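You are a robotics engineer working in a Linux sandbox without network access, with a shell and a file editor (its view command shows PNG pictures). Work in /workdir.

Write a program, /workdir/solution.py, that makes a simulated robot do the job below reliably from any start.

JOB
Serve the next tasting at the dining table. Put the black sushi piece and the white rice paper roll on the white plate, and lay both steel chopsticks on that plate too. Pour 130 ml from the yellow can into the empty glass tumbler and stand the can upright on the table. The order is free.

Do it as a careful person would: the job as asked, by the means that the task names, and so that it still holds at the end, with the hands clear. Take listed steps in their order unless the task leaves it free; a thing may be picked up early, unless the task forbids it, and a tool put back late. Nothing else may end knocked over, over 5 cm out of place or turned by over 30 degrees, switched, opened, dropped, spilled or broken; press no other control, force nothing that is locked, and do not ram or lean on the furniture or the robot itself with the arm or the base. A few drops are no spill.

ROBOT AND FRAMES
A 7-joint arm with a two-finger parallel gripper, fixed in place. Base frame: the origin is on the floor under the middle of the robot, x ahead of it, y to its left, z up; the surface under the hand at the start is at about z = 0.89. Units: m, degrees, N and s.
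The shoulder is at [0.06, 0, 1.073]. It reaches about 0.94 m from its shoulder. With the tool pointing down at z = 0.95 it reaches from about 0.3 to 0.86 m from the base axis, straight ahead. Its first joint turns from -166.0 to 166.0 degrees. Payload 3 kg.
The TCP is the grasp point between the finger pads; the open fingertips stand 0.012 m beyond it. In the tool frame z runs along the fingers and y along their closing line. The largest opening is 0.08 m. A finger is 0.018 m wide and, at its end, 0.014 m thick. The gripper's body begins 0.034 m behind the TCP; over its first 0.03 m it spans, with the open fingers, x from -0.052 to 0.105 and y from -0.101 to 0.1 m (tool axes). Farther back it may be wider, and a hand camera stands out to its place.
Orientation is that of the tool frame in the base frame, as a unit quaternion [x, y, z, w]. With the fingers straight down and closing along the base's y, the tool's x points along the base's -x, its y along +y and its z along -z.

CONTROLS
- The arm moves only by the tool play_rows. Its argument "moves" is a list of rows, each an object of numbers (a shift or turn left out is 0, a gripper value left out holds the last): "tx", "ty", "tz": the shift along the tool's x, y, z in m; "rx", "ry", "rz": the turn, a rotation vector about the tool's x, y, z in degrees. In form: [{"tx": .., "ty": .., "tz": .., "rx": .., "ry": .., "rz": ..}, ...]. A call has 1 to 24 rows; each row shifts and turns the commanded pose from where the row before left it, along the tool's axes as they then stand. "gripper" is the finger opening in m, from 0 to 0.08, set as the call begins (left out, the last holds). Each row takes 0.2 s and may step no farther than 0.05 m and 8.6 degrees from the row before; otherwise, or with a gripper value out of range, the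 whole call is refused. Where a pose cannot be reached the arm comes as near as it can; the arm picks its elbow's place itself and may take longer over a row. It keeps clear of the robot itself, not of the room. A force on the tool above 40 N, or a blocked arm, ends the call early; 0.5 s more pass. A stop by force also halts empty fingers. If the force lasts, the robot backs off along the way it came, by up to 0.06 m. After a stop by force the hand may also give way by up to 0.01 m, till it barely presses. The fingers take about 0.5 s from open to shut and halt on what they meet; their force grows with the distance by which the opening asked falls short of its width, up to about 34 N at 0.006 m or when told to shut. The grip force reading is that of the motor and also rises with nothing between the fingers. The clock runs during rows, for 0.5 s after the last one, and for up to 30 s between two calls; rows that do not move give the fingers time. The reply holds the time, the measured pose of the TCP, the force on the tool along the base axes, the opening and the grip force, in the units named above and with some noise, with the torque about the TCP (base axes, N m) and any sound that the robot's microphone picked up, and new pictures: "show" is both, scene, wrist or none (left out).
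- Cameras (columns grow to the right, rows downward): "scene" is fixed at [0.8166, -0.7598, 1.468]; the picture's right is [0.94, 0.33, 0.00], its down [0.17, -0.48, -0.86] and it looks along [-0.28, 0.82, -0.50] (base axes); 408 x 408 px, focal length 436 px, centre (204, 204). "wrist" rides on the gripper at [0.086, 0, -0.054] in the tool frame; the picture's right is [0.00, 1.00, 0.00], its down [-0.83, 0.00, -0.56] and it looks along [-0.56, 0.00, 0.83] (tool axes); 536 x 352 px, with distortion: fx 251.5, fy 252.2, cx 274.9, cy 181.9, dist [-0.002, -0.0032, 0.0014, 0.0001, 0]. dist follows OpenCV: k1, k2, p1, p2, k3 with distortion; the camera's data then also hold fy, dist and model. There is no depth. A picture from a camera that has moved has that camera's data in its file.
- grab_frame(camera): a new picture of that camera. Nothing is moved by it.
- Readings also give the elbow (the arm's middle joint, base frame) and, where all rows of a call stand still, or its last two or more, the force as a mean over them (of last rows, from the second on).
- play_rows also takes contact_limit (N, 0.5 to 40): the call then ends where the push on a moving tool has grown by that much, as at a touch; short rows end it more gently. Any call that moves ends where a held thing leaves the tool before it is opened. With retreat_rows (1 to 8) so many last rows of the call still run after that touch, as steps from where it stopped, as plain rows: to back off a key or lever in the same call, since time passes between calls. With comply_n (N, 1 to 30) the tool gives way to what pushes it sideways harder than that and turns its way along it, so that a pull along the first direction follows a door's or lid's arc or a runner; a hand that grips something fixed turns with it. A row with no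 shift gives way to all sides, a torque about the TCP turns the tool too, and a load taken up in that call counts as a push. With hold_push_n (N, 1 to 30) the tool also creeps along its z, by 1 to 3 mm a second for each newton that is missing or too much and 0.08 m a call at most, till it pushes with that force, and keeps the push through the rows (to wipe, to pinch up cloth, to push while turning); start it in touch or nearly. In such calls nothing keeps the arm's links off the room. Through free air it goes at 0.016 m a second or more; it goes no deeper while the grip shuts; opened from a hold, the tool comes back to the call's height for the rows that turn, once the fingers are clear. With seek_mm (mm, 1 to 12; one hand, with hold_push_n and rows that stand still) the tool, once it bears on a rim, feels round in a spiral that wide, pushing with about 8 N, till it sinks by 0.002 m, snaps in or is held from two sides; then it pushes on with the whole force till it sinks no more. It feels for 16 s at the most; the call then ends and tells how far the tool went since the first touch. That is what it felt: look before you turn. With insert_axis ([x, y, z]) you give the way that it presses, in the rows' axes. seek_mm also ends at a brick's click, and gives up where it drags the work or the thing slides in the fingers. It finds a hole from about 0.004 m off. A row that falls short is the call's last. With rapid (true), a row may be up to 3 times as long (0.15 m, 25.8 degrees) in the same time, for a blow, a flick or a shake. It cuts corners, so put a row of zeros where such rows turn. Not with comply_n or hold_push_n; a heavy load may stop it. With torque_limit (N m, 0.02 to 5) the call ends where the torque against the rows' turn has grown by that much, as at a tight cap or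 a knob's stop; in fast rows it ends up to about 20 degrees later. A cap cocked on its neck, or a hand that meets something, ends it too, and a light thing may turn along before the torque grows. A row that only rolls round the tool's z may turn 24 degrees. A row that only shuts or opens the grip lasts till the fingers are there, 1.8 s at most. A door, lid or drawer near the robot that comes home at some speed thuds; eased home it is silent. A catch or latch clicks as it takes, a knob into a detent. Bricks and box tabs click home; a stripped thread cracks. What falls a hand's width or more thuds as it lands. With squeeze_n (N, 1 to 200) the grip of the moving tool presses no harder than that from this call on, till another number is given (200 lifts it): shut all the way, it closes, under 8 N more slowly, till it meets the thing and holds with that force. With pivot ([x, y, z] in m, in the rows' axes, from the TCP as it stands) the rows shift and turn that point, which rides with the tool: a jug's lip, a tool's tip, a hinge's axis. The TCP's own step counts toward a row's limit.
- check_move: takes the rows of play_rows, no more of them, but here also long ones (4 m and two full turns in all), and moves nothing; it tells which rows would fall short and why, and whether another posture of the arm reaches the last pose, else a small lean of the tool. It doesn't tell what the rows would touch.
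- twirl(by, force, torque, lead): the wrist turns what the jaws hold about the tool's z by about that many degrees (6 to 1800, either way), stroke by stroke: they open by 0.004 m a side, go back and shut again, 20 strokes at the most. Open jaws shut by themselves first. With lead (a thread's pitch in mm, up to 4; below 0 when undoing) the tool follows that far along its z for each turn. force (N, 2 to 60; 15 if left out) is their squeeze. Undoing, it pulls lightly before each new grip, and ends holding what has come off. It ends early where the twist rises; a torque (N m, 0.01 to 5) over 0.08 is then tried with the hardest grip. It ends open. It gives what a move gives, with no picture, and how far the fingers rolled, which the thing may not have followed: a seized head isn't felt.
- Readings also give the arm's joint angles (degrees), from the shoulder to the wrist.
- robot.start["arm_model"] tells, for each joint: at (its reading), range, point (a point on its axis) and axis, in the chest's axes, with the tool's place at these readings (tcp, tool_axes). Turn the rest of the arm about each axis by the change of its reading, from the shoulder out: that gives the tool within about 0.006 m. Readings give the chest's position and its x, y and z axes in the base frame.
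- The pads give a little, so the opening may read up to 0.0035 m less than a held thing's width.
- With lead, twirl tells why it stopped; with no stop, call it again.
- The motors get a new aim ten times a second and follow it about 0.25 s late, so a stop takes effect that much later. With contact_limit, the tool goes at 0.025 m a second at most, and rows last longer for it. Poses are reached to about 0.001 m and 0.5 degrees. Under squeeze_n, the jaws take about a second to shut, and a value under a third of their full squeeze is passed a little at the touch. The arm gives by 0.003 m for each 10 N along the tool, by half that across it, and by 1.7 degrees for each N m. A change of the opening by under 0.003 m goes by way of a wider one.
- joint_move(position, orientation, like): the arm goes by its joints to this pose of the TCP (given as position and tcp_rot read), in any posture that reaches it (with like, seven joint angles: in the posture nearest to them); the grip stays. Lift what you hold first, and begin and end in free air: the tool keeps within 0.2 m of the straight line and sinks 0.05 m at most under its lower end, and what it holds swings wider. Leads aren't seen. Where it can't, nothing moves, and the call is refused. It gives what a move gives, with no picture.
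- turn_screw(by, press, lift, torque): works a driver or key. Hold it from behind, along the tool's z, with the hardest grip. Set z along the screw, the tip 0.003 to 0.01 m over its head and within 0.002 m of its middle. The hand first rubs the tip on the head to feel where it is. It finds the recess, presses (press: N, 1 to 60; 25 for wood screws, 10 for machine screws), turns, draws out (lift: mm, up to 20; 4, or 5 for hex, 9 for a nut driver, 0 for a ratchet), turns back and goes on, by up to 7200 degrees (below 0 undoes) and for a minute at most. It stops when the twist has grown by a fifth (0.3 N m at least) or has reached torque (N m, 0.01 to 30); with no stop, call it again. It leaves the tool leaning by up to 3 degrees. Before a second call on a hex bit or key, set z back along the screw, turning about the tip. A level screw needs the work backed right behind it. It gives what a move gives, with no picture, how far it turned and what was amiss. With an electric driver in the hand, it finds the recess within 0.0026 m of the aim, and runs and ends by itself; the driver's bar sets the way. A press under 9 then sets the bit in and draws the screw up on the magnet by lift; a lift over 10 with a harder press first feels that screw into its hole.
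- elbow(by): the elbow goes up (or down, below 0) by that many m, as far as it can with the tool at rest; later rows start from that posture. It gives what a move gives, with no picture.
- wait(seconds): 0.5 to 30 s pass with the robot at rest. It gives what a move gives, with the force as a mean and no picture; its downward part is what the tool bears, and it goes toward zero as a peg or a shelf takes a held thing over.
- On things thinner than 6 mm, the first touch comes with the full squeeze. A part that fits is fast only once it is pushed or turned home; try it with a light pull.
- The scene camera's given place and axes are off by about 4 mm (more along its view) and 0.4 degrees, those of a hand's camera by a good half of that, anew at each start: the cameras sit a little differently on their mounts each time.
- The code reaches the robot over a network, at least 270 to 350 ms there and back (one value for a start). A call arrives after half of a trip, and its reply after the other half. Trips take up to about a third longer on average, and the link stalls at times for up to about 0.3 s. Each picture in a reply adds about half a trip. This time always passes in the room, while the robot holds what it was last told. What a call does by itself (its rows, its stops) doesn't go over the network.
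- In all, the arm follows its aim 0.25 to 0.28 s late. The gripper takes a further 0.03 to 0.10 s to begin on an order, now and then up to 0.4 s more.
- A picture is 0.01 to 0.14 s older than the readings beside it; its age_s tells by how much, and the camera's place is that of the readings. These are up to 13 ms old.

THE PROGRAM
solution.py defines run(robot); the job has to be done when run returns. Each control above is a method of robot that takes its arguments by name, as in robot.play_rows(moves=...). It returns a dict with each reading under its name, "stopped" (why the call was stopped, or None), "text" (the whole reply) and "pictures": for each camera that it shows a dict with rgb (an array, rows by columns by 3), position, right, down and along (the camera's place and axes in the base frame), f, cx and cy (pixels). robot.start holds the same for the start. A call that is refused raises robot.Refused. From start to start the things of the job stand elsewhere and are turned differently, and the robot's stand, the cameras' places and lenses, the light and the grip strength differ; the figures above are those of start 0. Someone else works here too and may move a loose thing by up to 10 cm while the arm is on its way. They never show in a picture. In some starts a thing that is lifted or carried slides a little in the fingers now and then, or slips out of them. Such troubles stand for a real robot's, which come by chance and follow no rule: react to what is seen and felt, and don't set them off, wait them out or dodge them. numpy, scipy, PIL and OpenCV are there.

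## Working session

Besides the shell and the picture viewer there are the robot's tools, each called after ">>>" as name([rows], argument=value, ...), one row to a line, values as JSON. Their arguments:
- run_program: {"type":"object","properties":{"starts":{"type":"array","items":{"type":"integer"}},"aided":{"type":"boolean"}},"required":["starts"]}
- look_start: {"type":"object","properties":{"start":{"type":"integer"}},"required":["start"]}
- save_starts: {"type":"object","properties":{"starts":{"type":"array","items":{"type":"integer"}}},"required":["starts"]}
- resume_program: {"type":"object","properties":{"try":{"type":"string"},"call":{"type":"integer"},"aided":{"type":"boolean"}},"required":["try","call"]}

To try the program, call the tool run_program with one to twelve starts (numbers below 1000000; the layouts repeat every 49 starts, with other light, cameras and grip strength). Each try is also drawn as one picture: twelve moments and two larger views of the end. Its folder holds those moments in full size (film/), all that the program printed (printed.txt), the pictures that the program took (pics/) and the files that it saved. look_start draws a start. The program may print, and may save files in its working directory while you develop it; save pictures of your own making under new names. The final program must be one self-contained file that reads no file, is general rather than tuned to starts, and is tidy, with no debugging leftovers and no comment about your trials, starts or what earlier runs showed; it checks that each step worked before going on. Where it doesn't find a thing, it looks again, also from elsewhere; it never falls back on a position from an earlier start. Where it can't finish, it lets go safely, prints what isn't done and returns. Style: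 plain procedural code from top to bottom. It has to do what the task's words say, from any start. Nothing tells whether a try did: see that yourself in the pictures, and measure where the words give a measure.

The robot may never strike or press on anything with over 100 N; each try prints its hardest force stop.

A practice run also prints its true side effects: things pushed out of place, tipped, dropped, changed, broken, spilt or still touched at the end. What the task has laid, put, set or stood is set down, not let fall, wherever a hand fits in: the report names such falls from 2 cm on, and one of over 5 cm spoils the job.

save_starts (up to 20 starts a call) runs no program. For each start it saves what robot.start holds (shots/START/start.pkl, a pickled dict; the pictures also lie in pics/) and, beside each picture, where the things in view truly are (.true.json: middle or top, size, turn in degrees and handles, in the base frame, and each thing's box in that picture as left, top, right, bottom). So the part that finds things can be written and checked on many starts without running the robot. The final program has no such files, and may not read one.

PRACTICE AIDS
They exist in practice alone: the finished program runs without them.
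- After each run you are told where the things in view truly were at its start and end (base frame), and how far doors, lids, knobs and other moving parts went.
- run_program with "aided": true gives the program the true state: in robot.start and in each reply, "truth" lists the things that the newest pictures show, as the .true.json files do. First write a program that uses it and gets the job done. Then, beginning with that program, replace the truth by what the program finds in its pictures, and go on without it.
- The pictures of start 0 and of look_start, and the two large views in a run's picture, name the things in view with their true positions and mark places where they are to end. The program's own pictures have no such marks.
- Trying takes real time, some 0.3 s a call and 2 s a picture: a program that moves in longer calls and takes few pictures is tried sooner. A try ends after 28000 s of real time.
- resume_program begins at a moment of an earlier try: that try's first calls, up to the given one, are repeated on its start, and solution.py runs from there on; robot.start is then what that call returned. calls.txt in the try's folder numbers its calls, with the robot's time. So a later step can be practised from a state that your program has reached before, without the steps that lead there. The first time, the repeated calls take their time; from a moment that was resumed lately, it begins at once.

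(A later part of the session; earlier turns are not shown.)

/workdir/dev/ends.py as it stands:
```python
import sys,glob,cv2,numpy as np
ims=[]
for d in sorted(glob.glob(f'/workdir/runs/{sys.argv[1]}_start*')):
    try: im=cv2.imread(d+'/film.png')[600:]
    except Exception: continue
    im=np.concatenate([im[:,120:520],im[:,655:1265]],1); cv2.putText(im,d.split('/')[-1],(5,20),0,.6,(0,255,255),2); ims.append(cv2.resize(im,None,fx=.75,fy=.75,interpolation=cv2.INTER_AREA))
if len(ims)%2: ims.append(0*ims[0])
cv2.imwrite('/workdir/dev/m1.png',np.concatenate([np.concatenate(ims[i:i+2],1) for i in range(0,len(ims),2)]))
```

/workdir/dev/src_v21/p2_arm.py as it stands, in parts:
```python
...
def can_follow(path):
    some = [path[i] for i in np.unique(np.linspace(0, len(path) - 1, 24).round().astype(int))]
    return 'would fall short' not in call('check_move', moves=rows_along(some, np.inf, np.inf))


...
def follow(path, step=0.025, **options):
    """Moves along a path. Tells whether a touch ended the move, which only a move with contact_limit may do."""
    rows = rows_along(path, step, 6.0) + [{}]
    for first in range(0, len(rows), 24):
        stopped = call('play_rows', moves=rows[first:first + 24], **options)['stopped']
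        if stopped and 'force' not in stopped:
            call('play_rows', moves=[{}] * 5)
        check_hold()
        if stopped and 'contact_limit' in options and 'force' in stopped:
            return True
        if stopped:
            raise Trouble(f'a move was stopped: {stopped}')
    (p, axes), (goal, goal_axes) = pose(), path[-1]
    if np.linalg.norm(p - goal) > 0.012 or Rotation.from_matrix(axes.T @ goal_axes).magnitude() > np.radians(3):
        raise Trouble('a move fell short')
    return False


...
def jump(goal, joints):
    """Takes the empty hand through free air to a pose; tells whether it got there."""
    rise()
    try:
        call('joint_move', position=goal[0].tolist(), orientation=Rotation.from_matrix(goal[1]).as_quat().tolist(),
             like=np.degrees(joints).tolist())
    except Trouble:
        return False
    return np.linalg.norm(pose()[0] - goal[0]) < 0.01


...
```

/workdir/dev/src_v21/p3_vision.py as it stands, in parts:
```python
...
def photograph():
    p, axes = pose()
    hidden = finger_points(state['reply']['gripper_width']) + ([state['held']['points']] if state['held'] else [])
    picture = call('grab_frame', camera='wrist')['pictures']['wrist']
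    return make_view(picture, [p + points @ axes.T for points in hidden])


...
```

>>> run_program(starts=[107,139,112,88,89,150])

```text
start 107: the program ran to its end; ended at 1096 s after 339 calls; force stops 0; side effects: none; picture: runs/045_start107/film.png
truly, at the start (base frame, m): steel chopstick middle [0.632, -0.149, 0.893], turned -111.0 degrees; side plate middle [0.462, 0.148, 0.9], turned -41.0 degrees; sushi piece middle [0.763, 0.149, 0.958]; rice paper roll middle [0.865, 0.274, 0.966]; sparkling water can middle [0.427, 0.58, 0.95], turned 102.0 degrees; tumbler middle [0.165, 0.269, 0.936], turned 160.0 degrees; pickled cabbage bit middle [0.618, 0.267, 0.95], turned -45.0 degrees; pickled cabbage bit middle [0.665, 0.212, 0.949], turned -45.0 degrees; teaspoon middle [0.456, 0.428, 0.897], turned 51.0 degrees
truly, at the end (base frame, m): steel chopstick middle [0.405, 0.131, 0.913], turned -84.0 degrees; side plate middle [0.462, 0.148, 0.9], turned -42.0 degrees; steel chopstick middle [0.431, 0.146, 0.913], turned -85.0 degrees; sushi piece middle [0.479, 0.202, 0.91]; rice paper roll middle [0.488, 0.126, 0.918]; sparkling water can middle [0.303, 0.296, 0.95], turned -11.0 degrees; tumbler middle [0.165, 0.269, 0.936], turned 160.0 degrees; ring pull middle [0.312, 0.295, 1.012], turned to 15.9 degrees (shut 0.0, open 80.0); pickled cabbage bit middle [0.618, 0.267, 0.95], turned -45.0 degrees; pickled cabbage bit middle [0.665, 0.212, 0.949], turned -45.0 degrees; pickled cabbage bit middle [0.685, 0.205, 0.948], turned -45.0 degrees; teaspoon middle [0.456, 0.428, 0.897], turned 51.0 degrees; nut cheese crumb middle [0.73, 0.336, 0.951], turned -45.0 degrees; nut cheese crumb middle [0.733, 0.374, 0.949], turned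 -48.0 degrees; courgette lasagne middle [0.703, 0.422, 0.963]; bamboo serving board middle [0.773, 0.302, 0.917], turned -40.0 degrees
truly, parts that move: ring pull turns from 0 (shut) to 80 (open) degrees: 16 at the start, 15.9 to 16 on the way, 15.9 at the end; dessert takeaway box left flap turns from 0 (shut) to 100 (open) degrees: 88 at the start, 88 to 88 on the way, 88 at the end; dessert takeaway box front flap turns from 0 (shut) to 100 (open) degrees: 100 at the start, 100 to 100 on the way, 100 at the end; dessert takeaway box back flap turns from 0 (shut) to 100 (open) degrees: 86 at the start, 86 to 86 on the way, 86 at the end; dessert takeaway box right flap turns from 0 (shut) to 100 (open) degrees: 104 at the start, 104 to 104 on the way, 104 at the end; lasagne takeaway box front flap turns from 0 (shut) to 100 (open) degrees: 84 at the start, 84 to 84 on the way, 84 at the end; lasagne takeaway box left flap turns from 0 (shut) to 100 (open) degrees: 90 at the start, 90 to 90 on the way, 90 at the end
Poured 132 ml by weight.

start 139: the program ran to its end; ended at 1096 s after 359 calls; force stops 0; side effects: none; picture: runs/045_start139/film.png
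truly, at the start (base frame, m): steel chopstick middle [0.762, -0.092, 0.893], turned 132.0 degrees; side plate middle [0.48, 0.004, 0.9], turned -46.0 degrees; steel chopstick middle [0.637, -0.245, 0.893], turned -75.0 degrees; sushi piece middle [0.727, 0.114, 0.958]; rice paper roll middle [0.829, 0.239, 0.966]; sparkling water can middle [0.531, 0.482, 0.95], turned 136.0 degrees; tumbler middle [0.212, 0.366, 0.936], turned 91.0 degrees; pickled cabbage bit middle [0.63, 0.177, 0.949], turned -45.0 degrees
truly, at the end (base frame, m): steel chopstick middle [0.513, 0.003, 0.913], turned 90.0 degrees; side plate middle [0.48, 0.004, 0.9], turned -46.0 degrees; steel chopstick middle [0.541, 0.001, 0.913], turned -88.0 degrees; sushi piece middle [0.459, -0.047, 0.91]; rice paper roll middle [0.458, 0.03, 0.918]; sparkling water can middle [0.33, 0.451, 0.95], turned -1.0 degrees; tumbler middle [0.212, 0.366, 0.936], turned 91.0 degrees; dessert takeaway box left flap middle [0.885, 0.002, 0.98], turned to 88.0 degrees (shut 0.0, open 100.0)
truly, parts that move: ring pull turns from 0 (shut) to 80 (open) degrees: 16 at the start, 15.9 to 16 on the way, 15.9 at the end; dessert takeaway box left flap turns from 0 (shut) to 100 (open) degrees: 88 at the start, 88 to 88 on the way, 88 at the end; dessert takeaway box front flap turns from 0 (shut) to 100 (open) degrees: 100 at the start, 100 to 100 on the way, 100 at the end; lasagne takeaway box left flap turns from 0 (shut) to 100 (open) degrees: 90 at the start, 90 to 90 on the way, 90 at the end; dessert takeaway box right flap turns from 0 (shut) to 100 (open) degrees: 104 at the start, 104 to 104 on the way, 104 at the end; dessert takeaway box back flap turns from 0 (shut) to 100 (open) degrees: 86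 at the start, 86 to 86 on the way, 86 at the end; lasagne takeaway box front flap turns from 0 (shut) to 100 (open) degrees: 84 at the start, 84 to 84 on the way, 84 at the end
Trouble: the chopstick slipped out of the fingers.
Poured 132 ml by weight.

start 112: the program ran to its end; ended at 1154 s after 351 calls; force stops 0; side effects: none; picture: runs/045_start112/film.png
truly, at the start (base frame, m): steel chopstick middle [0.521, 0.125, 0.893], turned -61.0 degrees; side plate middle [0.238, 0.209, 0.9], turned 108.0 degrees; steel chopstick middle [0.572, -0.144, 0.893], turned -73.0 degrees; sushi piece middle [0.657, 0.185, 0.958]; rice paper roll middle [0.759, 0.31, 0.966]; sparkling water can middle [0.548, 0.661, 0.95], turned 24.0 degrees; tumbler middle [0.057, 0.371, 0.936], turned 121.0 degrees; pickled cabbage bit middle [0.559, 0.247, 0.949], turned -45.0 degrees
truly, at the end (base frame, m): steel chopstick middle [0.232, 0.239, 0.913], turned 16.0 degrees; side plate middle [0.242, 0.206, 0.9], turned 104.0 degrees; steel chopstick middle [0.228, 0.265, 0.913], turned 16.0 degrees; sushi piece middle [0.292, 0.203, 0.91]; rice paper roll middle [0.225, 0.179, 0.918]; sparkling water can middle [0.207, 0.405, 0.95], turned 0.0 degrees; tumbler middle [0.057, 0.371, 0.936], turned 121.0 degrees; ring pull middle [0.217, 0.405, 1.012], turned to 15.9 degrees (shut 0.0, open 80.0); teaspoon middle [0.35, 0.463, 0.897], turned 51.0 degrees; courgette lasagne middle [0.597, 0.458, 0.963]; bamboo serving board middle [0.667, 0.337, 0.917], turned -40.0 degrees
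truly, parts that move: ring pull turns from 0 (shut) to 80 (open) degrees: 16 at the start, 15.9 to 16 on the way, 15.9 at the end; dessert takeaway box left flap turns from 0 (shut) to 100 (open) degrees: 88 at the start, 88 to 88 on the way, 88 at the end; dessert takeaway box front flap turns from 0 (shut) to 100 (open) degrees: 100 at the start, 100 to 100 on the way, 100 at the end; dessert takeaway box right flap turns from 0 (shut) to 100 (open) degrees: 104 at the start, 104 to 104 on the way, 104 at the end; dessert takeaway box back flap turns from 0 (shut) to 100 (open) degrees: 86 at the start, 86 to 86 on the way, 86 at the end; lasagne takeaway box front flap turns from 0 (shut) to 100 (open) degrees: 84 at the start, 84 to 84 on the way, 84 at the end; lasagne takeaway box left flap turns from 0 (shut) to 100 (open) degrees: 90 at the start, 90 to 90 on the way, 90 at the end; lasagne takeaway box back flap turns from 0 (shut) to 100 (open) degrees: 62 at the start, 62 to 62 on the way, 62 at the end
Poured 135 ml by weight.

start 88: the program ran to its end; ended at 1184 s after 358 calls; force stops 0; side effects: none; picture: runs/045_start88/film.png
truly, at the start (base frame, m): steel chopstick middle [0.651, 0.006, 0.893], turned -130.0 degrees; side plate middle [0.366, 0.277, 0.9], turned -129.0 degrees; steel chopstick middle [0.812, -0.055, 0.893], turned -66.0 degrees; sushi piece middle [0.763, 0.22, 0.958]; rice paper roll middle [0.865, 0.345, 0.966]; sparkling water can middle [0.603, 0.631, 0.95], turned -126.0 degrees; tumbler middle [0.309, 0.532, 0.936], turned 98.0 degrees; pickled cabbage bit middle [0.618, 0.338, 0.95], turned -45.0 degrees; pickled cabbage bit middle [0.665, 0.282, 0.949], turned -45.0 degrees; teaspoon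 middle [0.456, 0.499, 0.897], turned 51.0 degrees; ring pull middle [0.598, 0.624, 1.012], turned to 16.0 degrees (shut 0.0, open 80.0); nut cheese crumb middle [0.73, 0.407, 0.951], turned -45.0 degrees; courgette lasagne middle [0.703, 0.493, 0.963]; brown paper liner middle [0.724, 0.489, 0.945]; steel fork middle [0.673, 0.563, 0.955], turned 34.0 degrees
truly, at the end (base frame, m): steel chopstick middle [0.38, 0.305, 0.913], turned -21.0 degrees; side plate middle [0.367, 0.272, 0.9], turned -132.0 degrees; steel chopstick middle [0.389, 0.33, 0.913], turned -21.0 degrees; sushi piece middle [0.407, 0.236, 0.91]; rice paper roll middle [0.336, 0.257, 0.918]; sparkling water can middle [0.177, 0.496, 0.95], turned 171.0 degrees; tumbler middle [0.309, 0.532, 0.936], turned 98.0 degrees; pickled cabbage bit middle [0.618, 0.338, 0.95], turned -45.0 degrees; teaspoon middle [0.456, 0.499, 0.897], turned 51.0 degrees; courgette lasagne middle [0.703, 0.493, 0.963]; bamboo serving board middle [0.773, 0.372, 0.917], turned -40.0 degrees; brown paper liner middle [0.724, 0.489, 0.945]; steel fork middle [0.673, 0.563, 0.955], turned 34.0 degrees
truly, parts that move: ring pull turns from 0 (shut) to 80 (open) degrees: 16 at the start, 15.9 to 16 on the way, 15.9 at the end; dessert takeaway box front flap turns from 0 (shut) to 100 (open) degrees: 100 at the start, 100 to 100 on the way, 100 at the end; dessert takeaway box left flap turns from 0 (shut) to 100 (open) degrees: 88 at the start, 88 to 88 on the way, 88 at the end; dessert takeaway box right flap turns from 0 (shut) to 100 (open) degrees: 104 at the start, 104 to 104 on the way, 104 at the end; dessert takeaway box back flap turns from 0 (shut) to 100 (open) degrees: 86 at the start, 86 to 86 on the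 way, 86 at the end; lasagne takeaway box front flap turns from 0 (shut) to 100 (open) degrees: 84 at the start, 84 to 84 on the way, 84 at the end; lasagne takeaway box left flap turns from 0 (shut) to 100 (open) degrees: 90 at the start, 90 to 90 on the way, 90 at the end
Trouble: the chopstick slipped out of the fingers.
Trouble: the chopstick may have been moved.
Poured 132 ml by weight.

start 89: the program ran to its end; ended at 949 s after 337 calls; force stops 0; side effects: none; picture: runs/045_start89/film.png
truly, at the start (base frame, m): steel chopstick middle [0.326, -0.466, 0.893], turned -88.0 degrees; side plate middle [0.432, -0.188, 0.9], turned -178.0 degrees; steel chopstick middle [0.404, -0.604, 0.893], turned -80.0 degrees; sushi piece middle [0.695, -0.334, 0.958]; rice paper roll middle [0.855, -0.318, 0.966]; sparkling water can middle [0.927, 0.073, 0.95], turned -1.0 degrees; tumbler middle [0.41, 0.242, 0.936], turned 59.0 degrees; pickled cabbage bit middle [0.676, -0.148, 0.95], turned -90.0 degrees; pickled cabbage bit middle [0.67, -0.221, 0.949], turned -90.0 degrees
truly, at the end (base frame, m): steel chopstick middle [0.477, -0.219, 0.913], turned -119.0 degrees; side plate middle [0.428, -0.188, 0.9], turned 179.0 degrees; steel chopstick middle [0.455, -0.205, 0.913], turned -119.0 degrees; sushi piece middle [0.386, -0.223, 0.91]; rice paper roll middle [0.419, -0.155, 0.918]; sparkling water can middle [0.539, 0.276, 0.95], turned 23.0 degrees; tumbler middle [0.41, 0.242, 0.936], turned 59.0 degrees; pickled cabbage bit middle [0.67, -0.221, 0.949], turned -90.0 degrees; pickled cabbage bit middle [0.679, -0.239, 0.948], turned -90.0 degrees; pickled cabbage bit middle [0.676, -0.148, 0.95], turned -90.0 degrees
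truly, parts that move: ring pull turns from 0 (shut) to 80 (open) degrees: 16 at the start, 15.9 to 16 on the way, 15.9 at the end; dessert takeaway box left flap turns from 0 (shut) to 100 (open) degrees: 88 at the start, 88 to 88 on the way, 88 at the end; dessert takeaway box front flap turns from 0 (shut) to 100 (open) degrees: 100 at the start, 100 to 100 on the way, 100 at the end; dessert takeaway box back flap turns from 0 (shut) to 100 (open) degrees: 86 at the start, 86 to 86 on the way, 86 at the end; dessert takeaway box right flap turns from 0 (shut) to 100 (open) degrees: 104 at the start, 104 to 104 on the way, 104 at the end; lasagne takeaway box left flap turns from 0 (shut) to 100 (open) degrees: 90 at the start, 90 to 90 on the way, 90 at the end; lasagne takeaway box front flap turns from 0 (shut) to 100 (open) degrees: 84 at the start, 84 to 84 on the way, 84 at the end
Poured 129 ml by weight.

start 150: the program ran to its end; ended at 1127 s after 317 calls; force stops 0; side effects: none; picture: runs/045_start150/film.png
truly, at the start (base frame, m): steel chopstick middle [0.428, 0.148, 0.893], turned -80.0 degrees; side plate middle [0.24, 0.305, 0.9], turned -146.0 degrees; steel chopstick middle [0.63, 0.025, 0.893], turned -21.0 degrees; sushi piece middle [0.586, 0.397, 0.958]; rice paper roll middle [0.688, 0.522, 0.966]; sparkling water can middle [0.375, 0.762, 0.95], turned -40.0 degrees; tumbler middle [0.162, 0.507, 0.936], turned 13.0 degrees; pickled cabbage bit middle [0.441, 0.515, 0.95], turned -45.0 degrees; ring pull middle [0.383, 0.756, 1.012], turned to 16.0 degrees (shut 0.0, open 80.0); teaspoon middle [0.279, 0.675, 0.897], turned 51.0 degrees; pickled cabbage bit middle [0.489, 0.459, 0.949], turned -45.0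 degrees; courgette lasagne middle [0.526, 0.67, 0.963]; nut cheese crumb middle [0.553, 0.583, 0.951], turned -45.0 degrees
truly, at the end (base frame, m): steel chopstick middle [0.25, 0.335, 0.913], turned -16.0 degrees; side plate middle [0.24, 0.305, 0.9], turned -146.0 degrees; steel chopstick middle [0.257, 0.36, 0.913], turned -15.0 degrees; sushi piece middle [0.285, 0.271, 0.91]; rice paper roll middle [0.21, 0.287, 0.918]; sparkling water can middle [0.047, 0.614, 0.95], turned -179.0 degrees; tumbler middle [0.162, 0.507, 0.936], turned 13.0 degrees; pickled cabbage bit middle [0.441, 0.515, 0.95], turned -45.0 degrees; ring pull middle [0.038, 0.614, 1.012], turned to 15.9 degrees (shut 0.0, open 80.0); nut cheese crumb middle [0.553, 0.583, 0.951], turned -45.0 degrees
truly, parts that move: ring pull turns from 0 (shut) to 80 (open) degrees: 16 at the start, 15.9 to 16 on the way, 15.9 at the end; dessert takeaway box left flap turns from 0 (shut) to 100 (open) degrees: 88 at the start, 88 to 88 on the way, 88 at the end; dessert takeaway box front flap turns from 0 (shut) to 100 (open) degrees: 100 at the start, 100 to 100 on the way, 100 at the end; dessert takeaway box back flap turns from 0 (shut) to 100 (open) degrees: 86 at the start, 86 to 86 on the way, 86 at the end; dessert takeaway box right flap turns from 0 (shut) to 100 (open) degrees: 104 at the start, 104 to 104 on the way, 104 at the end; lasagne takeaway box front flap turns from 0 (shut) to 100 (open) degrees: 84 at the start, 84 to 84 on the way, 84 at the end; lasagne takeaway box left flap turns from 0 (shut) to 100 (open) degrees: 90 at the start, 90 to 90 on the way, 90 at the end
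Poured 132 ml by weight.
```

```bash
cd /workdir; python dev/ends.py 045; for s in 139 88; do sed -n 28,150p runs/045_start$s/calls.txt | sed 's/ s / /; s/play_rows/P/; s/joint_move/J/; s/grab_frame/G/; s/check_move/C/' | tr '\n' ';'; echo; echo; done
```

```text
28 50.6 G;29 54.3 J;30 54.7 G;31 57.5 J;32 57.9 G;33 62.4 J;34 62.7 G;35 68.6 J;36 68.9 C;37 71.7 P;38 72.1 G;39 78.2 P;40 79.9 P;41 84.5 P;42 86.3 P;43 89.1 P;44 91.5 P;45 92.8 P;46 94.6 P;47 95.1 C;48 96.4 P;49 100.6 P;50 102.4 P;51 103.7 P;52 104.9 P;53 107.5 P;54 109.0 P;55 110.2 P;56 111.9 J;57 112.2 G;58 114.7 J;59 115.0 G;60 117.5 J;61 117.8 G;62 121.3 J;63 121.7 G;64 129.3 J;65 129.6 C;66 132.4 P;67 132.8 G;68 139.1 P;69 140.8 P;70 145.4 P;71 146.7 P;72 149.6 P;73 152.3 P;74 153.5 P;75 155.3 P;76 155.8 C;77 157.0 P;78 168.3 P;79 168.6 G;80 170.0 P;81 174.4 P;82 175.7 P;83 176.9 P;84 178.8 P;85 181.1 P;86 182.8 P;87 184.0 P;88 186.6 J;89 186.9 G;90 189.5 J;91 189.8 G;92 193.0 P;93 194.3 P;94 195.7 J;95 196.0 G;96 198.5 J;97 198.8 G;98 201.7 J;99 202.0 G;100 207.1 J;101 207.4 G;102 212.6 J;103 213.0 C;104 215.8 P;105 216.1 G;106 219.5 P;107 220.8 P;108 224.9 P;109 226.2 P;110 229.1 P;111 232.8 P;112 234.4 P;113 237.1 P;114 238.8 J;115 239.1 G;116 243.9 J;117 244.2 G;118 248.9 J;119 249.2 C;120 252.1 P;121 252.4 G;122 255.6 P;123 256.8 P;124 260.9 P;125 262.1 P;126 264.7 P;127 271.1 P;128 272.3 P;129 274.2 P;130 274.8 C;131 276.0 P;132 288.2 P;133 289.2 P;134 289.5 G;135 291.4 P;136 295.5 P;137 296.7 P;138 297.9 P;139 299.7 P;140 302.1 P;141 303.6 P;142 304.8 P;143 306.9 J;144 307.2 G;145 309.9 J;146 310.2 G;147 320.8 J;148 321.1 G;149 325.0 J;150 325.3 G;

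28 52.9 G;29 56.2 J;30 56.5 G;31 59.9 J;32 60.2 G;33 65.4 J;34 65.8 G;35 70.2 J;36 70.5 C;37 73.7 P;38 74.0 G;39 79.5 P;40 80.8 P;41 84.9 P;42 86.1 P;43 89.0 P;44 91.9 P;45 93.1 P;46 95.0 P;47 95.5 C;48 96.8 P;49 115.0 P;50 124.2 P;51 124.5 G;52 126.2 P;53 130.7 P;54 132.0 P;55 133.3 P;56 135.1 P;57 137.6 P;58 139.1 P;59 140.3 P;60 142.6 J;61 142.9 G;62 146.1 J;63 146.4 G;64 149.6 P;65 150.9 P;66 152.1 J;67 152.4 G;68 155.0 J;69 155.3 G;70 158.7 J;71 159.0 G;72 163.2 J;73 163.6 G;74 168.2 J;75 168.5 C;76 171.4 P;77 171.7 G;78 177.1 P;79 178.4 P;80 182.5 P;81 183.7 P;82 186.6 P;83 189.4 P;84 190.7 P;85 192.6 P;86 193.3 C;87 194.6 P;88 199.6 P;89 201.4 P;90 202.7 P;91 203.9 P;92 206.6 P;93 208.1 P;94 209.3 P;95 212.0 J;96 212.3 G;97 214.9 J;98 215.2 G;99 217.6 J;100 217.9 G;101 221.1 J;102 221.4 G;103 228.3 J;104 228.6 C;105 231.5 P;106 231.9 G;107 236.4 P;108 237.4 P;109 238.7 P;110 240.7 J;111 241.0 G;112 243.8 J;113 244.1 G;114 246.6 J;115 247.0 G;116 249.9 J;117 250.3 G;118 258.1 J;119 258.4 G;120 264.4 J;121 264.8 G;122 269.5 J;123 269.8 C;124 272.7 P;125 273.0 G;126 278.4 P;127 280.2 P;128 284.3 P;129 285.5 P;130 288.4 P;131 291.2 P;132 292.5 P;133 294.3 P;134 294.9 C;135 296.2 P;136 309.7 P;137 317.6 P;138 318.0 G;139 319.9 P;140 324.2 P;141 325.5 P;142 326.8 P;143 328.6 P;144 331.1 P;145 332.5 P;146 333.8 P;147 335.6 J;148 335.9 G;149 338.5 J;150 338.9 G;
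```

View /workdir/dev/m1.png

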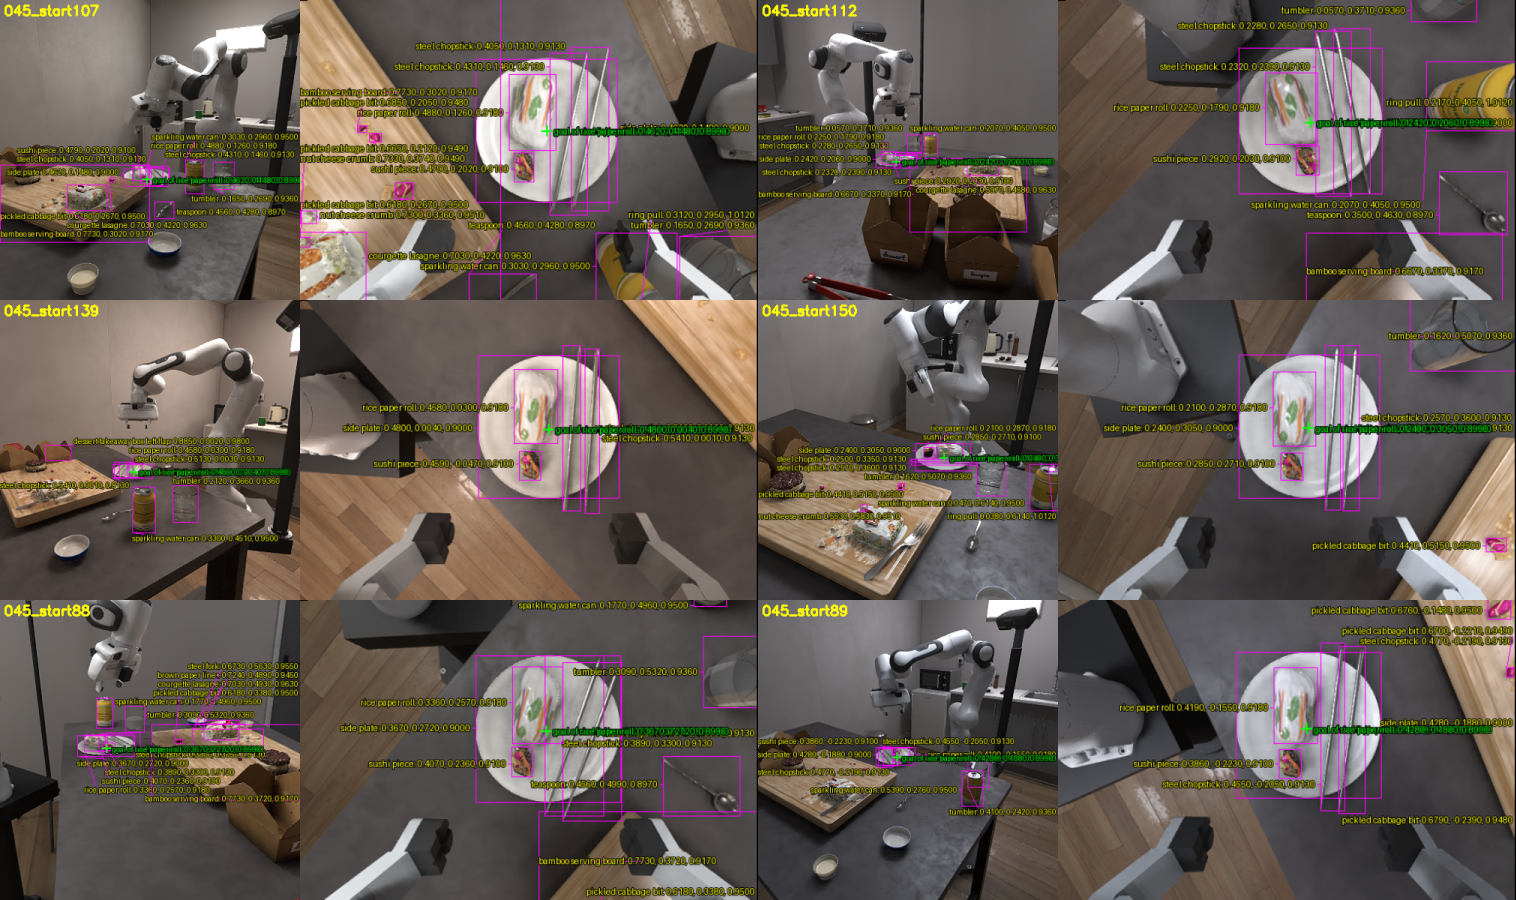

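>>> run_program(starts=[1003,2011,3020,4044,5005,6060])

```text
start 1003: the program ran to its end; ended at 899 s after 300 calls; force stops 0; side effects: none; picture: runs/046_start1003/film.png
truly, at the start (base frame, m): steel chopstick middle [0.64, -0.024, 0.893], turned 45.0 degrees; side plate middle [0.478, 0.054, 0.9], turned 142.0 degrees; steel chopstick middle [0.634, -0.133, 0.893], turned -123.0 degrees; sushi piece middle [0.763, 0.15, 0.958]; rice paper roll middle [0.865, 0.275, 0.966]; sparkling water can middle [0.441, 0.564, 0.95], turned -147.0 degrees; tumbler middle [0.236, 0.397, 0.936], turned -25.0 degrees
truly, at the end (base frame, m): steel chopstick middle [0.509, 0.057, 0.913], turned 96.0 degrees; side plate middle [0.477, 0.052, 0.9], turned 141.0 degrees; steel chopstick middle [0.536, 0.05, 0.913], turned -84.0 degrees; sushi piece middle [0.46, 0.001, 0.91]; rice paper roll middle [0.451, 0.075, 0.918]; sparkling water can middle [0.12, 0.407, 0.95], turned 173.0 degrees; tumbler middle [0.236, 0.397, 0.936], turned -25.0 degrees; pickled cabbage bit middle [0.665, 0.212, 0.949], turned -45.0 degrees; pickled cabbage bit middle [0.685, 0.206, 0.948], turned -45.0 degrees
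truly, parts that move: ring pull turns from 0 (shut) to 80 (open) degrees: 16 at the start, 15.9 to 16 on the way, 15.9 at the end; dessert takeaway box left flap turns from 0 (shut) to 100 (open) degrees: 88 at the start, 88 to 88 on the way, 88 at the end; dessert takeaway box front flap turns from 0 (shut) to 100 (open) degrees: 100 at the start, 100 to 100 on the way, 100 at the end; dessert takeaway box back flap turns from 0 (shut) to 100 (open) degrees: 86 at the start, 86 to 86 on the way, 86 at the end; dessert takeaway box right flap turns from 0 (shut) to 100 (open) degrees: 104 at the start, 104 to 104 on the way, 104 at the end; lasagne takeaway box front flap turns from 0 (shut) to 100 (open) degrees: 84 at the start, 84 to 84 on the way, 84 at the end; lasagne takeaway box left flap turns from 0 (shut) to 100 (open) degrees: 90 at the start, 90 to 90 on the way, 90 at the end
Poured 130 ml by weight.

start 2011: the program ran to its end; ended at 1188 s after 344 calls; force stops 0; side effects: none; picture: runs/046_start2011/film.png
truly, at the start (base frame, m): steel chopstick middle [0.301, -0.453, 0.893], turned -89.0 degrees; side plate middle [0.363, -0.165, 0.9], turned -115.0 degrees; steel chopstick middle [0.345, -0.679, 0.893], turned -57.0 degrees; sushi piece middle [0.645, -0.384, 0.958]; rice paper roll middle [0.805, -0.368, 0.966]; sparkling water can middle [0.83, 0.035, 0.95], turned -164.0 degrees; tumbler middle [0.324, 0.064, 0.936], turned -18.0 degrees; pickled cabbage bit middle [0.626, -0.198, 0.95], turned -90.0 degrees; pickled cabbage bit middle [0.62, -0.271, 0.949], turned -90.0 degrees
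truly, at the end (base frame, m): steel chopstick middle [0.418, -0.149, 0.913], turned -74.0 degrees; side plate middle [0.363, -0.165, 0.9], turned -115.0 degrees; steel chopstick middle [0.395, -0.156, 0.913], turned -74.0 degrees; sushi piece middle [0.358, -0.219, 0.91]; rice paper roll middle [0.336, -0.145, 0.918]; sparkling water can middle [0.387, 0.199, 0.95], turned 78.0 degrees; tumbler middle [0.324, 0.064, 0.936], turned -18.0 degrees; pickled cabbage bit middle [0.626, -0.198, 0.95], turned -90.0 degrees
truly, parts that move: ring pull turns from 0 (shut) to 80 (open) degrees: 16 at the start, 15.9 to 16 on the way, 15.9 at the end; dessert takeaway box left flap turns from 0 (shut) to 100 (open) degrees: 88 at the start, 88 to 88 on the way, 88 at the end; dessert takeaway box front flap turns from 0 (shut) to 100 (open) degrees: 100 at the start, 100 to 100 on the way, 100 at the end; dessert takeaway box back flap turns from 0 (shut) to 100 (open) degrees: 86 at the start, 86 to 86 on the way, 86 at the end; dessert takeaway box right flap turns from 0 (shut) to 100 (open) degrees: 104 at the start, 104 to 104 on the way, 104 at the end; lasagne takeaway box front flap turns from 0 (shut) to 100 (open) degrees: 84 at the start, 84 to 84 on the way, 84 at the end; lasagne takeaway box left flap turns from 0 (shut) to 100 (open) degrees: 90 at the start, 90 to 90 on the way, 90 at the end
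Trouble: the chopstick slipped out of the fingers.
Poured 131 ml by weight.

start 3020: the program ran to its end; ended at 1058 s after 370 calls; force stops 0; side effects: none; picture: runs/046_start3020/film.png
truly, at the start (base frame, m): steel chopstick middle [0.313, -0.29, 0.893], turned -108.0 degrees; side plate middle [0.302, 0.29, 0.9], turned -98.0 degrees; steel chopstick middle [0.215, -0.362, 0.893], turned -90.0 degrees; sushi piece middle [0.595, -0.034, 0.958]; rice paper roll middle [0.755, -0.018, 0.966]; sparkling water can middle [0.745, 0.376, 0.95], turned -122.0 degrees; tumbler middle [0.237, 0.531, 0.936], turned -2.0 degrees; dessert takeaway box left flap middle [0.626, -0.225, 0.98], turned to 88.0 degrees (shut 0.0, open 100.0); dessert takeaway box front flap middle [0.567, -0.319, 0.982], turned to 100.0 degrees (shut 0.0, open 100.0); dessert takeaway box back flap middle [0.705, -0.297, 0.982], turned to 86.0 degrees (shut 0.0, open 100.0); pickled cabbage bit middle [0.579, 0.061, 0.948], turned -90.0 degrees; pickled cabbage bit middle [0.57, 0.079, 0.949], turned -90.0 degrees; pickled cabbage bit middle [0.698, -0.034, 0.951], turned -90.0 degrees; dessert takeaway box right flap middle [0.654, -0.397, 0.979], turned to 104.0 degrees (shut 0.0, open 100.0); dessert takeaway box middle [0.639, -0.307, 0.922], turned -81.0 degrees; chocolate cookie sandwich middle [0.75, -0.107, 0.965]
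truly, at the end (base frame, m): steel chopstick middle [0.336, 0.335, 0.913], turned -40.0 degrees; side plate middle [0.302, 0.29, 0.9], turned -98.0 degrees; steel chopstick middle [0.324, 0.311, 0.913], turned -40.0 degrees; sushi piece middle [0.328, 0.241, 0.91]; rice paper roll middle [0.268, 0.289, 0.918]; sparkling water can middle [0.389, 0.525, 0.95], turned -17.0 degrees; tumbler middle [0.237, 0.531, 0.936], turned -2.0 degrees; teaspoon middle [0.575, 0.38, 0.897], turned 6.0 degrees; pickled cabbage bit middle [0.576, 0.152, 0.95], turned -90.0 degrees
truly, parts that move: dessert takeaway box left flap turns from 0 (shut) to 100 (open) degrees: 88 at the start, 88 to 88 on the way, 88 at the end; dessert takeaway box front flap turns from 0 (shut) to 100 (open) degrees: 100 at the start, 100 to 100 on the way, 100 at the end; dessert takeaway box back flap turns from 0 (shut) to 100 (open) degrees: 86 at the start, 86 to 86 on the way, 86 at the end; dessert takeaway box right flap turns from 0 (shut) to 100 (open) degrees: 104 at the start, 104 to 104 on the way, 104 at the end; ring pull turns from 0 (shut) to 80 (open) degrees: 16 at the start, 15.9 to 16 on the way, 15.9 at the end; lasagne takeaway box left flap turns from 0 (shut) to 100 (open) degrees: 90 at the start, 90 to 90 on the way, 90 at the end; lasagne takeaway box front flap turns from 0 (shut) to 100 (open) degrees: 84 at the start, 84 to 84 on the way, 84 at the end
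Trouble: the chopstick slipped out of the fingers.
Trouble: the can slipped out of the fingers.
Poured 131 ml by weight.

start 4044: the program ran to its end; ended at 1003 s after 310 calls; force stops 0; side effects: none; picture: runs/046_start4044/film.png
truly, at the start (base frame, m): steel chopstick middle [0.34, -0.295, 0.893], turned 46.0 degrees; side plate middle [0.404, -0.01, 0.9], turned -163.0 degrees; steel chopstick middle [0.408, -0.49, 0.893], turned 171.0 degrees; sushi piece middle [0.645, -0.334, 0.958]; rice paper roll middle [0.805, -0.318, 0.966]; sparkling water can middle [0.763, 0.095, 0.95], turned -86.0 degrees; tumbler middle [0.556, 0.188, 0.936], turned 174.0 degrees
truly, at the end (base frame, m): steel chopstick middle [0.45, 0.024, 0.913], turned 128.0 degrees; side plate middle [0.403, -0.016, 0.9], turned -167.0 degrees; steel chopstick middle [0.429, 0.005, 0.913], turned -50.0 degrees; sushi piece middle [0.42, -0.068, 0.91]; rice paper roll middle [0.37, -0.01, 0.918]; sparkling water can middle [0.45, 0.27, 0.95], turned 109.0 degrees; tumbler middle [0.556, 0.188, 0.936], turned 174.0 degrees; ring pull middle [0.447, 0.278, 1.012], turned to 15.9 degrees (shut 0.0, open 80.0); pickled cabbage bit middle [0.626, -0.148, 0.95], turned -90.0 degrees; teaspoon middle [0.625, 0.08, 0.897], turned 6.0 degrees; pickled cabbage bit middle [0.62, -0.221, 0.949], turned -90.0 degrees; pickled cabbage bit middle [0.629, -0.239, 0.948], turned -90.0 degrees; courgette lasagne middle [0.796, -0.099, 0.963]; steel fork middle [0.823, -0.028, 0.955], turned -11.0 degrees; brown paper liner middle [0.807, -0.117, 0.945]; bamboo serving board middle [0.76, -0.234, 0.917], turned -86.0 degrees
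truly, parts that move: ring pull turns from 0 (shut) to 80 (open) degrees: 16 at the start, 15.9 to 16 on the way, 15.9 at the end; dessert takeaway box left flap turns from 0 (shut) to 100 (open) degrees: 88 at the start, 88 to 88 on the way, 88 at the end; dessert takeaway box front flap turns from 0 (shut) to 100 (open) degrees: 100 at the start, 100 to 100 on the way, 100 at the end; dessert takeaway box right flap turns from 0 (shut) to 100 (open) degrees: 104 at the start, 104 to 104 on the way, 104 at the end; dessert takeaway box back flap turns from 0 (shut) to 100 (open) degrees: 86 at the start, 86 to 86 on the way, 86 at the end; lasagne takeaway box front flap turns from 0 (shut) to 100 (open) degrees: 84 at the start, 84 to 84 on the way, 84 at the end; lasagne takeaway box left flap turns from 0 (shut) to 100 (open) degrees: 90 at the start, 90 to 90 on the way, 90 at the end; lasagne takeaway box back flap turns from 0 (shut) to 100 (open) degrees: 62 at the start, 62 to 62 on the way, 62 at the end
Poured 128 ml by weight.

start 5005: the program ran to its end; ended at 1065 s after 311 calls; force stops 0; side effects: none; picture: runs/046_start5005/film.png
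truly, at the start (base frame, m): steel chopstick middle [0.54, -0.085, 0.893], turned -178.0 degrees; side plate middle [0.353, 0.139, 0.9], turned 70.0 degrees; steel chopstick middle [0.776, -0.133, 0.893], turned 125.0 degrees; sushi piece middle [0.657, 0.185, 0.958]; rice paper roll middle [0.759, 0.31, 0.966]; sparkling water can middle [0.324, 0.573, 0.95], turned -165.0 degrees; tumbler middle [0.108, 0.288, 0.936], turned 102.0 degrees; pickled cabbage bit middle [0.559, 0.247, 0.949], turned -45.0 degrees; pickled cabbage bit middle [0.512, 0.303, 0.95], turned -45.0 degrees; dessert takeaway box left flap middle [0.814, 0.072, 0.98], turned to 88.0 degrees (shut 0.0, open 100.0); pickled cabbage bit middle [0.73, 0.257, 0.951], turned -45.0 degrees; dessert takeaway box front flap middle [0.838, -0.036, 0.982], turned to 100.0 degrees (shut 0.0, open 100.0)
truly, at the end (base frame, m): steel chopstick middle [0.334, 0.165, 0.913], turned 41.0 degrees; side plate middle [0.353, 0.139, 0.9], turned 70.0 degrees; steel chopstick middle [0.315, 0.182, 0.913], turned -140.0 degrees; sushi piece middle [0.406, 0.159, 0.91]; rice paper roll middle [0.346, 0.107, 0.918]; sparkling water can middle [0.248, 0.331, 0.95], turned -8.0 degrees; tumbler middle [0.108, 0.288, 0.936], turned 102.0 degrees; pickled cabbage bit middle [0.512, 0.303, 0.95], turned -45.0 degrees; pickled cabbage bit middle [0.559, 0.247, 0.949], turned -45.0 degrees; pickled cabbage bit middle [0.579, 0.241, 0.948], turned -45.0 degrees; teaspoon middle [0.35, 0.463, 0.897], turned 51.0 degrees; nut cheese crumb middle [0.624, 0.371, 0.951], turned -45.0 degrees; nut cheese crumb middle [0.627, 0.41, 0.949], turned -48.0 degrees; courgette lasagne middle [0.597, 0.457, 0.963]; bamboo serving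 board middle [0.667, 0.337, 0.917], turned -40.0 degrees; brown paper liner middle [0.618, 0.453, 0.945]
truly, parts that move: dessert takeaway box left flap turns from 0 (shut) to 100 (open) degrees: 88 at the start, 88 to 88 on the way, 88 at the end; dessert takeaway box front flap turns from 0 (shut) to 100 (open) degrees: 100 at the start, 100 to 100 on the way, 100 at the end; ring pull turns from 0 (shut) to 80 (open) degrees: 16 at the start, 15.9 to 16 on the way, 15.9 at the end; dessert takeaway box right flap turns from 0 (shut) to 100 (open) degrees: 104 at the start, 104 to 104 on the way, 104 at the end; dessert takeaway box back flap turns from 0 (shut) to 100 (open) degrees: 86 at the start, 86 to 86 on the way, 86 at the end; lasagne takeaway box front flap turns from 0 (shut) to 100 (open) degrees: 84 at the start, 84 to 84 on the way, 84 at the end; lasagne takeaway box left flap turns from 0 (shut) to 100 (open) degrees: 90 at the start, 90 to 90 on the way, 90 at the end; lasagne takeaway box right flap turns from 0 (shut) to 100 (open) degrees: 100 at the start, 100 to 100 on the way, 100 at the end
Poured 129 ml by weight.

start 6060: the program ran to its end; ended at 879 s after 303 calls; force stops 0; side effects: none; picture: runs/046_start6060/film.png
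truly, at the start (base frame, m): steel chopstick middle [0.471, -0.012, 0.893], turned -121.0 degrees; side plate middle [0.383, 0.15, 0.9], turned 149.0 degrees; steel chopstick middle [0.618, -0.118, 0.893], turned 126.0 degrees; sushi piece middle [0.657, 0.185, 0.958]; rice paper roll middle [0.759, 0.31, 0.966]; sparkling water can middle [0.482, 0.77, 0.95], turned -92.0 degrees; tumbler middle [0.08, 0.348, 0.936], turned -5.0 degrees
truly, at the end (base frame, m): steel chopstick middle [0.326, 0.154, 0.913], turned -95.0 degrees; side plate middle [0.383, 0.15, 0.9], turned 149.0 degrees; steel chopstick middle [0.35, 0.152, 0.913], turned -95.0 degrees; sushi piece middle [0.41, 0.199, 0.91]; rice paper roll middle [0.403, 0.122, 0.918]; sparkling water can middle [0.127, 0.505, 0.95], turned 120.0 degrees; tumbler middle [0.08, 0.348, 0.936], turned -5.0 degrees; pickled cabbage bit middle [0.559, 0.247, 0.949], turned -45.0 degrees; pickled cabbage bit middle [0.579, 0.241, 0.948], turned -45.0 degrees; dessert takeaway box left flap middle [0.814, 0.072, 0.98], turned to 88.0 degrees (shut 0.0, open 100.0); bamboo serving board middle [0.667, 0.337, 0.917], turned -40.0 degrees; dessert takeaway box front flap middle [0.838, -0.036, 0.982], turned to 100.0 degrees (shut 0.0, open 100.0)
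truly, parts that move: ring pull turns from 0 (shut) to 80 (open) degrees: 16 at the start, 15.9 to 16 on the way, 15.9 at the end; dessert takeaway box left flap turns from 0 (shut) to 100 (open) degrees: 88 at the start, 88 to 88 on the way, 88 at the end; dessert takeaway box front flap turns from 0 (shut) to 100 (open) degrees: 100 at the start, 100 to 100 on the way, 100 at the end; dessert takeaway box back flap turns from 0 (shut) to 100 (open) degrees: 86 at the start, 86 to 86 on the way, 86 at the end; lasagne takeaway box left flap turns from 0 (shut) to 100 (open) degrees: 90 at the start, 90 to 90 on the way, 90 at the end; dessert takeaway box right flap turns from 0 (shut) to 100 (open) degrees: 104 at the start, 104 to 104 on the way, 104 at the end; lasagne takeaway box front flap turns from 0 (shut) to 100 (open) degrees: 84 at the start, 84 to 84 on the way, 84 at the end
Poured 128 ml by weight.
```

```bash
cd /workdir && cmp solution.py dev/final_v3.py && echo same && wc -l solution.py && python dev/ends.py 046 && ls dev | head -80 && ls
```

```text
same
1520 solution.py
base.py
build.sh
collect.py
e40.py
e41.py
e42.py
e43.py
e44.py
e45.py
e46.py
e47.py
e48.py
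e50.py
e51.py
e52.py
e53.py
e54.py
ed.py
ends.py
exp_aside.py
exp_can.py
exp_can2.py
exp_can3.py
exp_can4.py
exp_close.py
exp_cov.py
exp_hem.py
exp_pinch.py
exp_slip.py
exp_stick.py
exp_weigh.py
final_v1.py
final_v2.py
final_v3.py
kin.py
lib.py
m1.png
m2.png
m3.png
mont.py
mot.py
o0.txt
o1.txt
o2.txt
o_035_start57.txt
o_035_start60.txt
o_035_start83.txt
o_039_start41.txt
pics.py
scenes
shim.py
showlog.py
src_v13
src_v14
src_v15
src_v16
src_v17
src_v18_fingertip
src_v19_pinch
src_v20
src_v21
stats.py
t1.py
t_40.py
t_a.py
t_all.py
t_b.py
t_board.py
t_cal.py
t_close.py
t_cov.py
t_facet.py
t_false.py
t_hem.py
t_hem2.py
t_hem3.py
t_hem4.py
t_hem5.py
t_hold.py
t_lid.py
__pycache__
dev
pics
runs
shots
solution.py
src
start0
```

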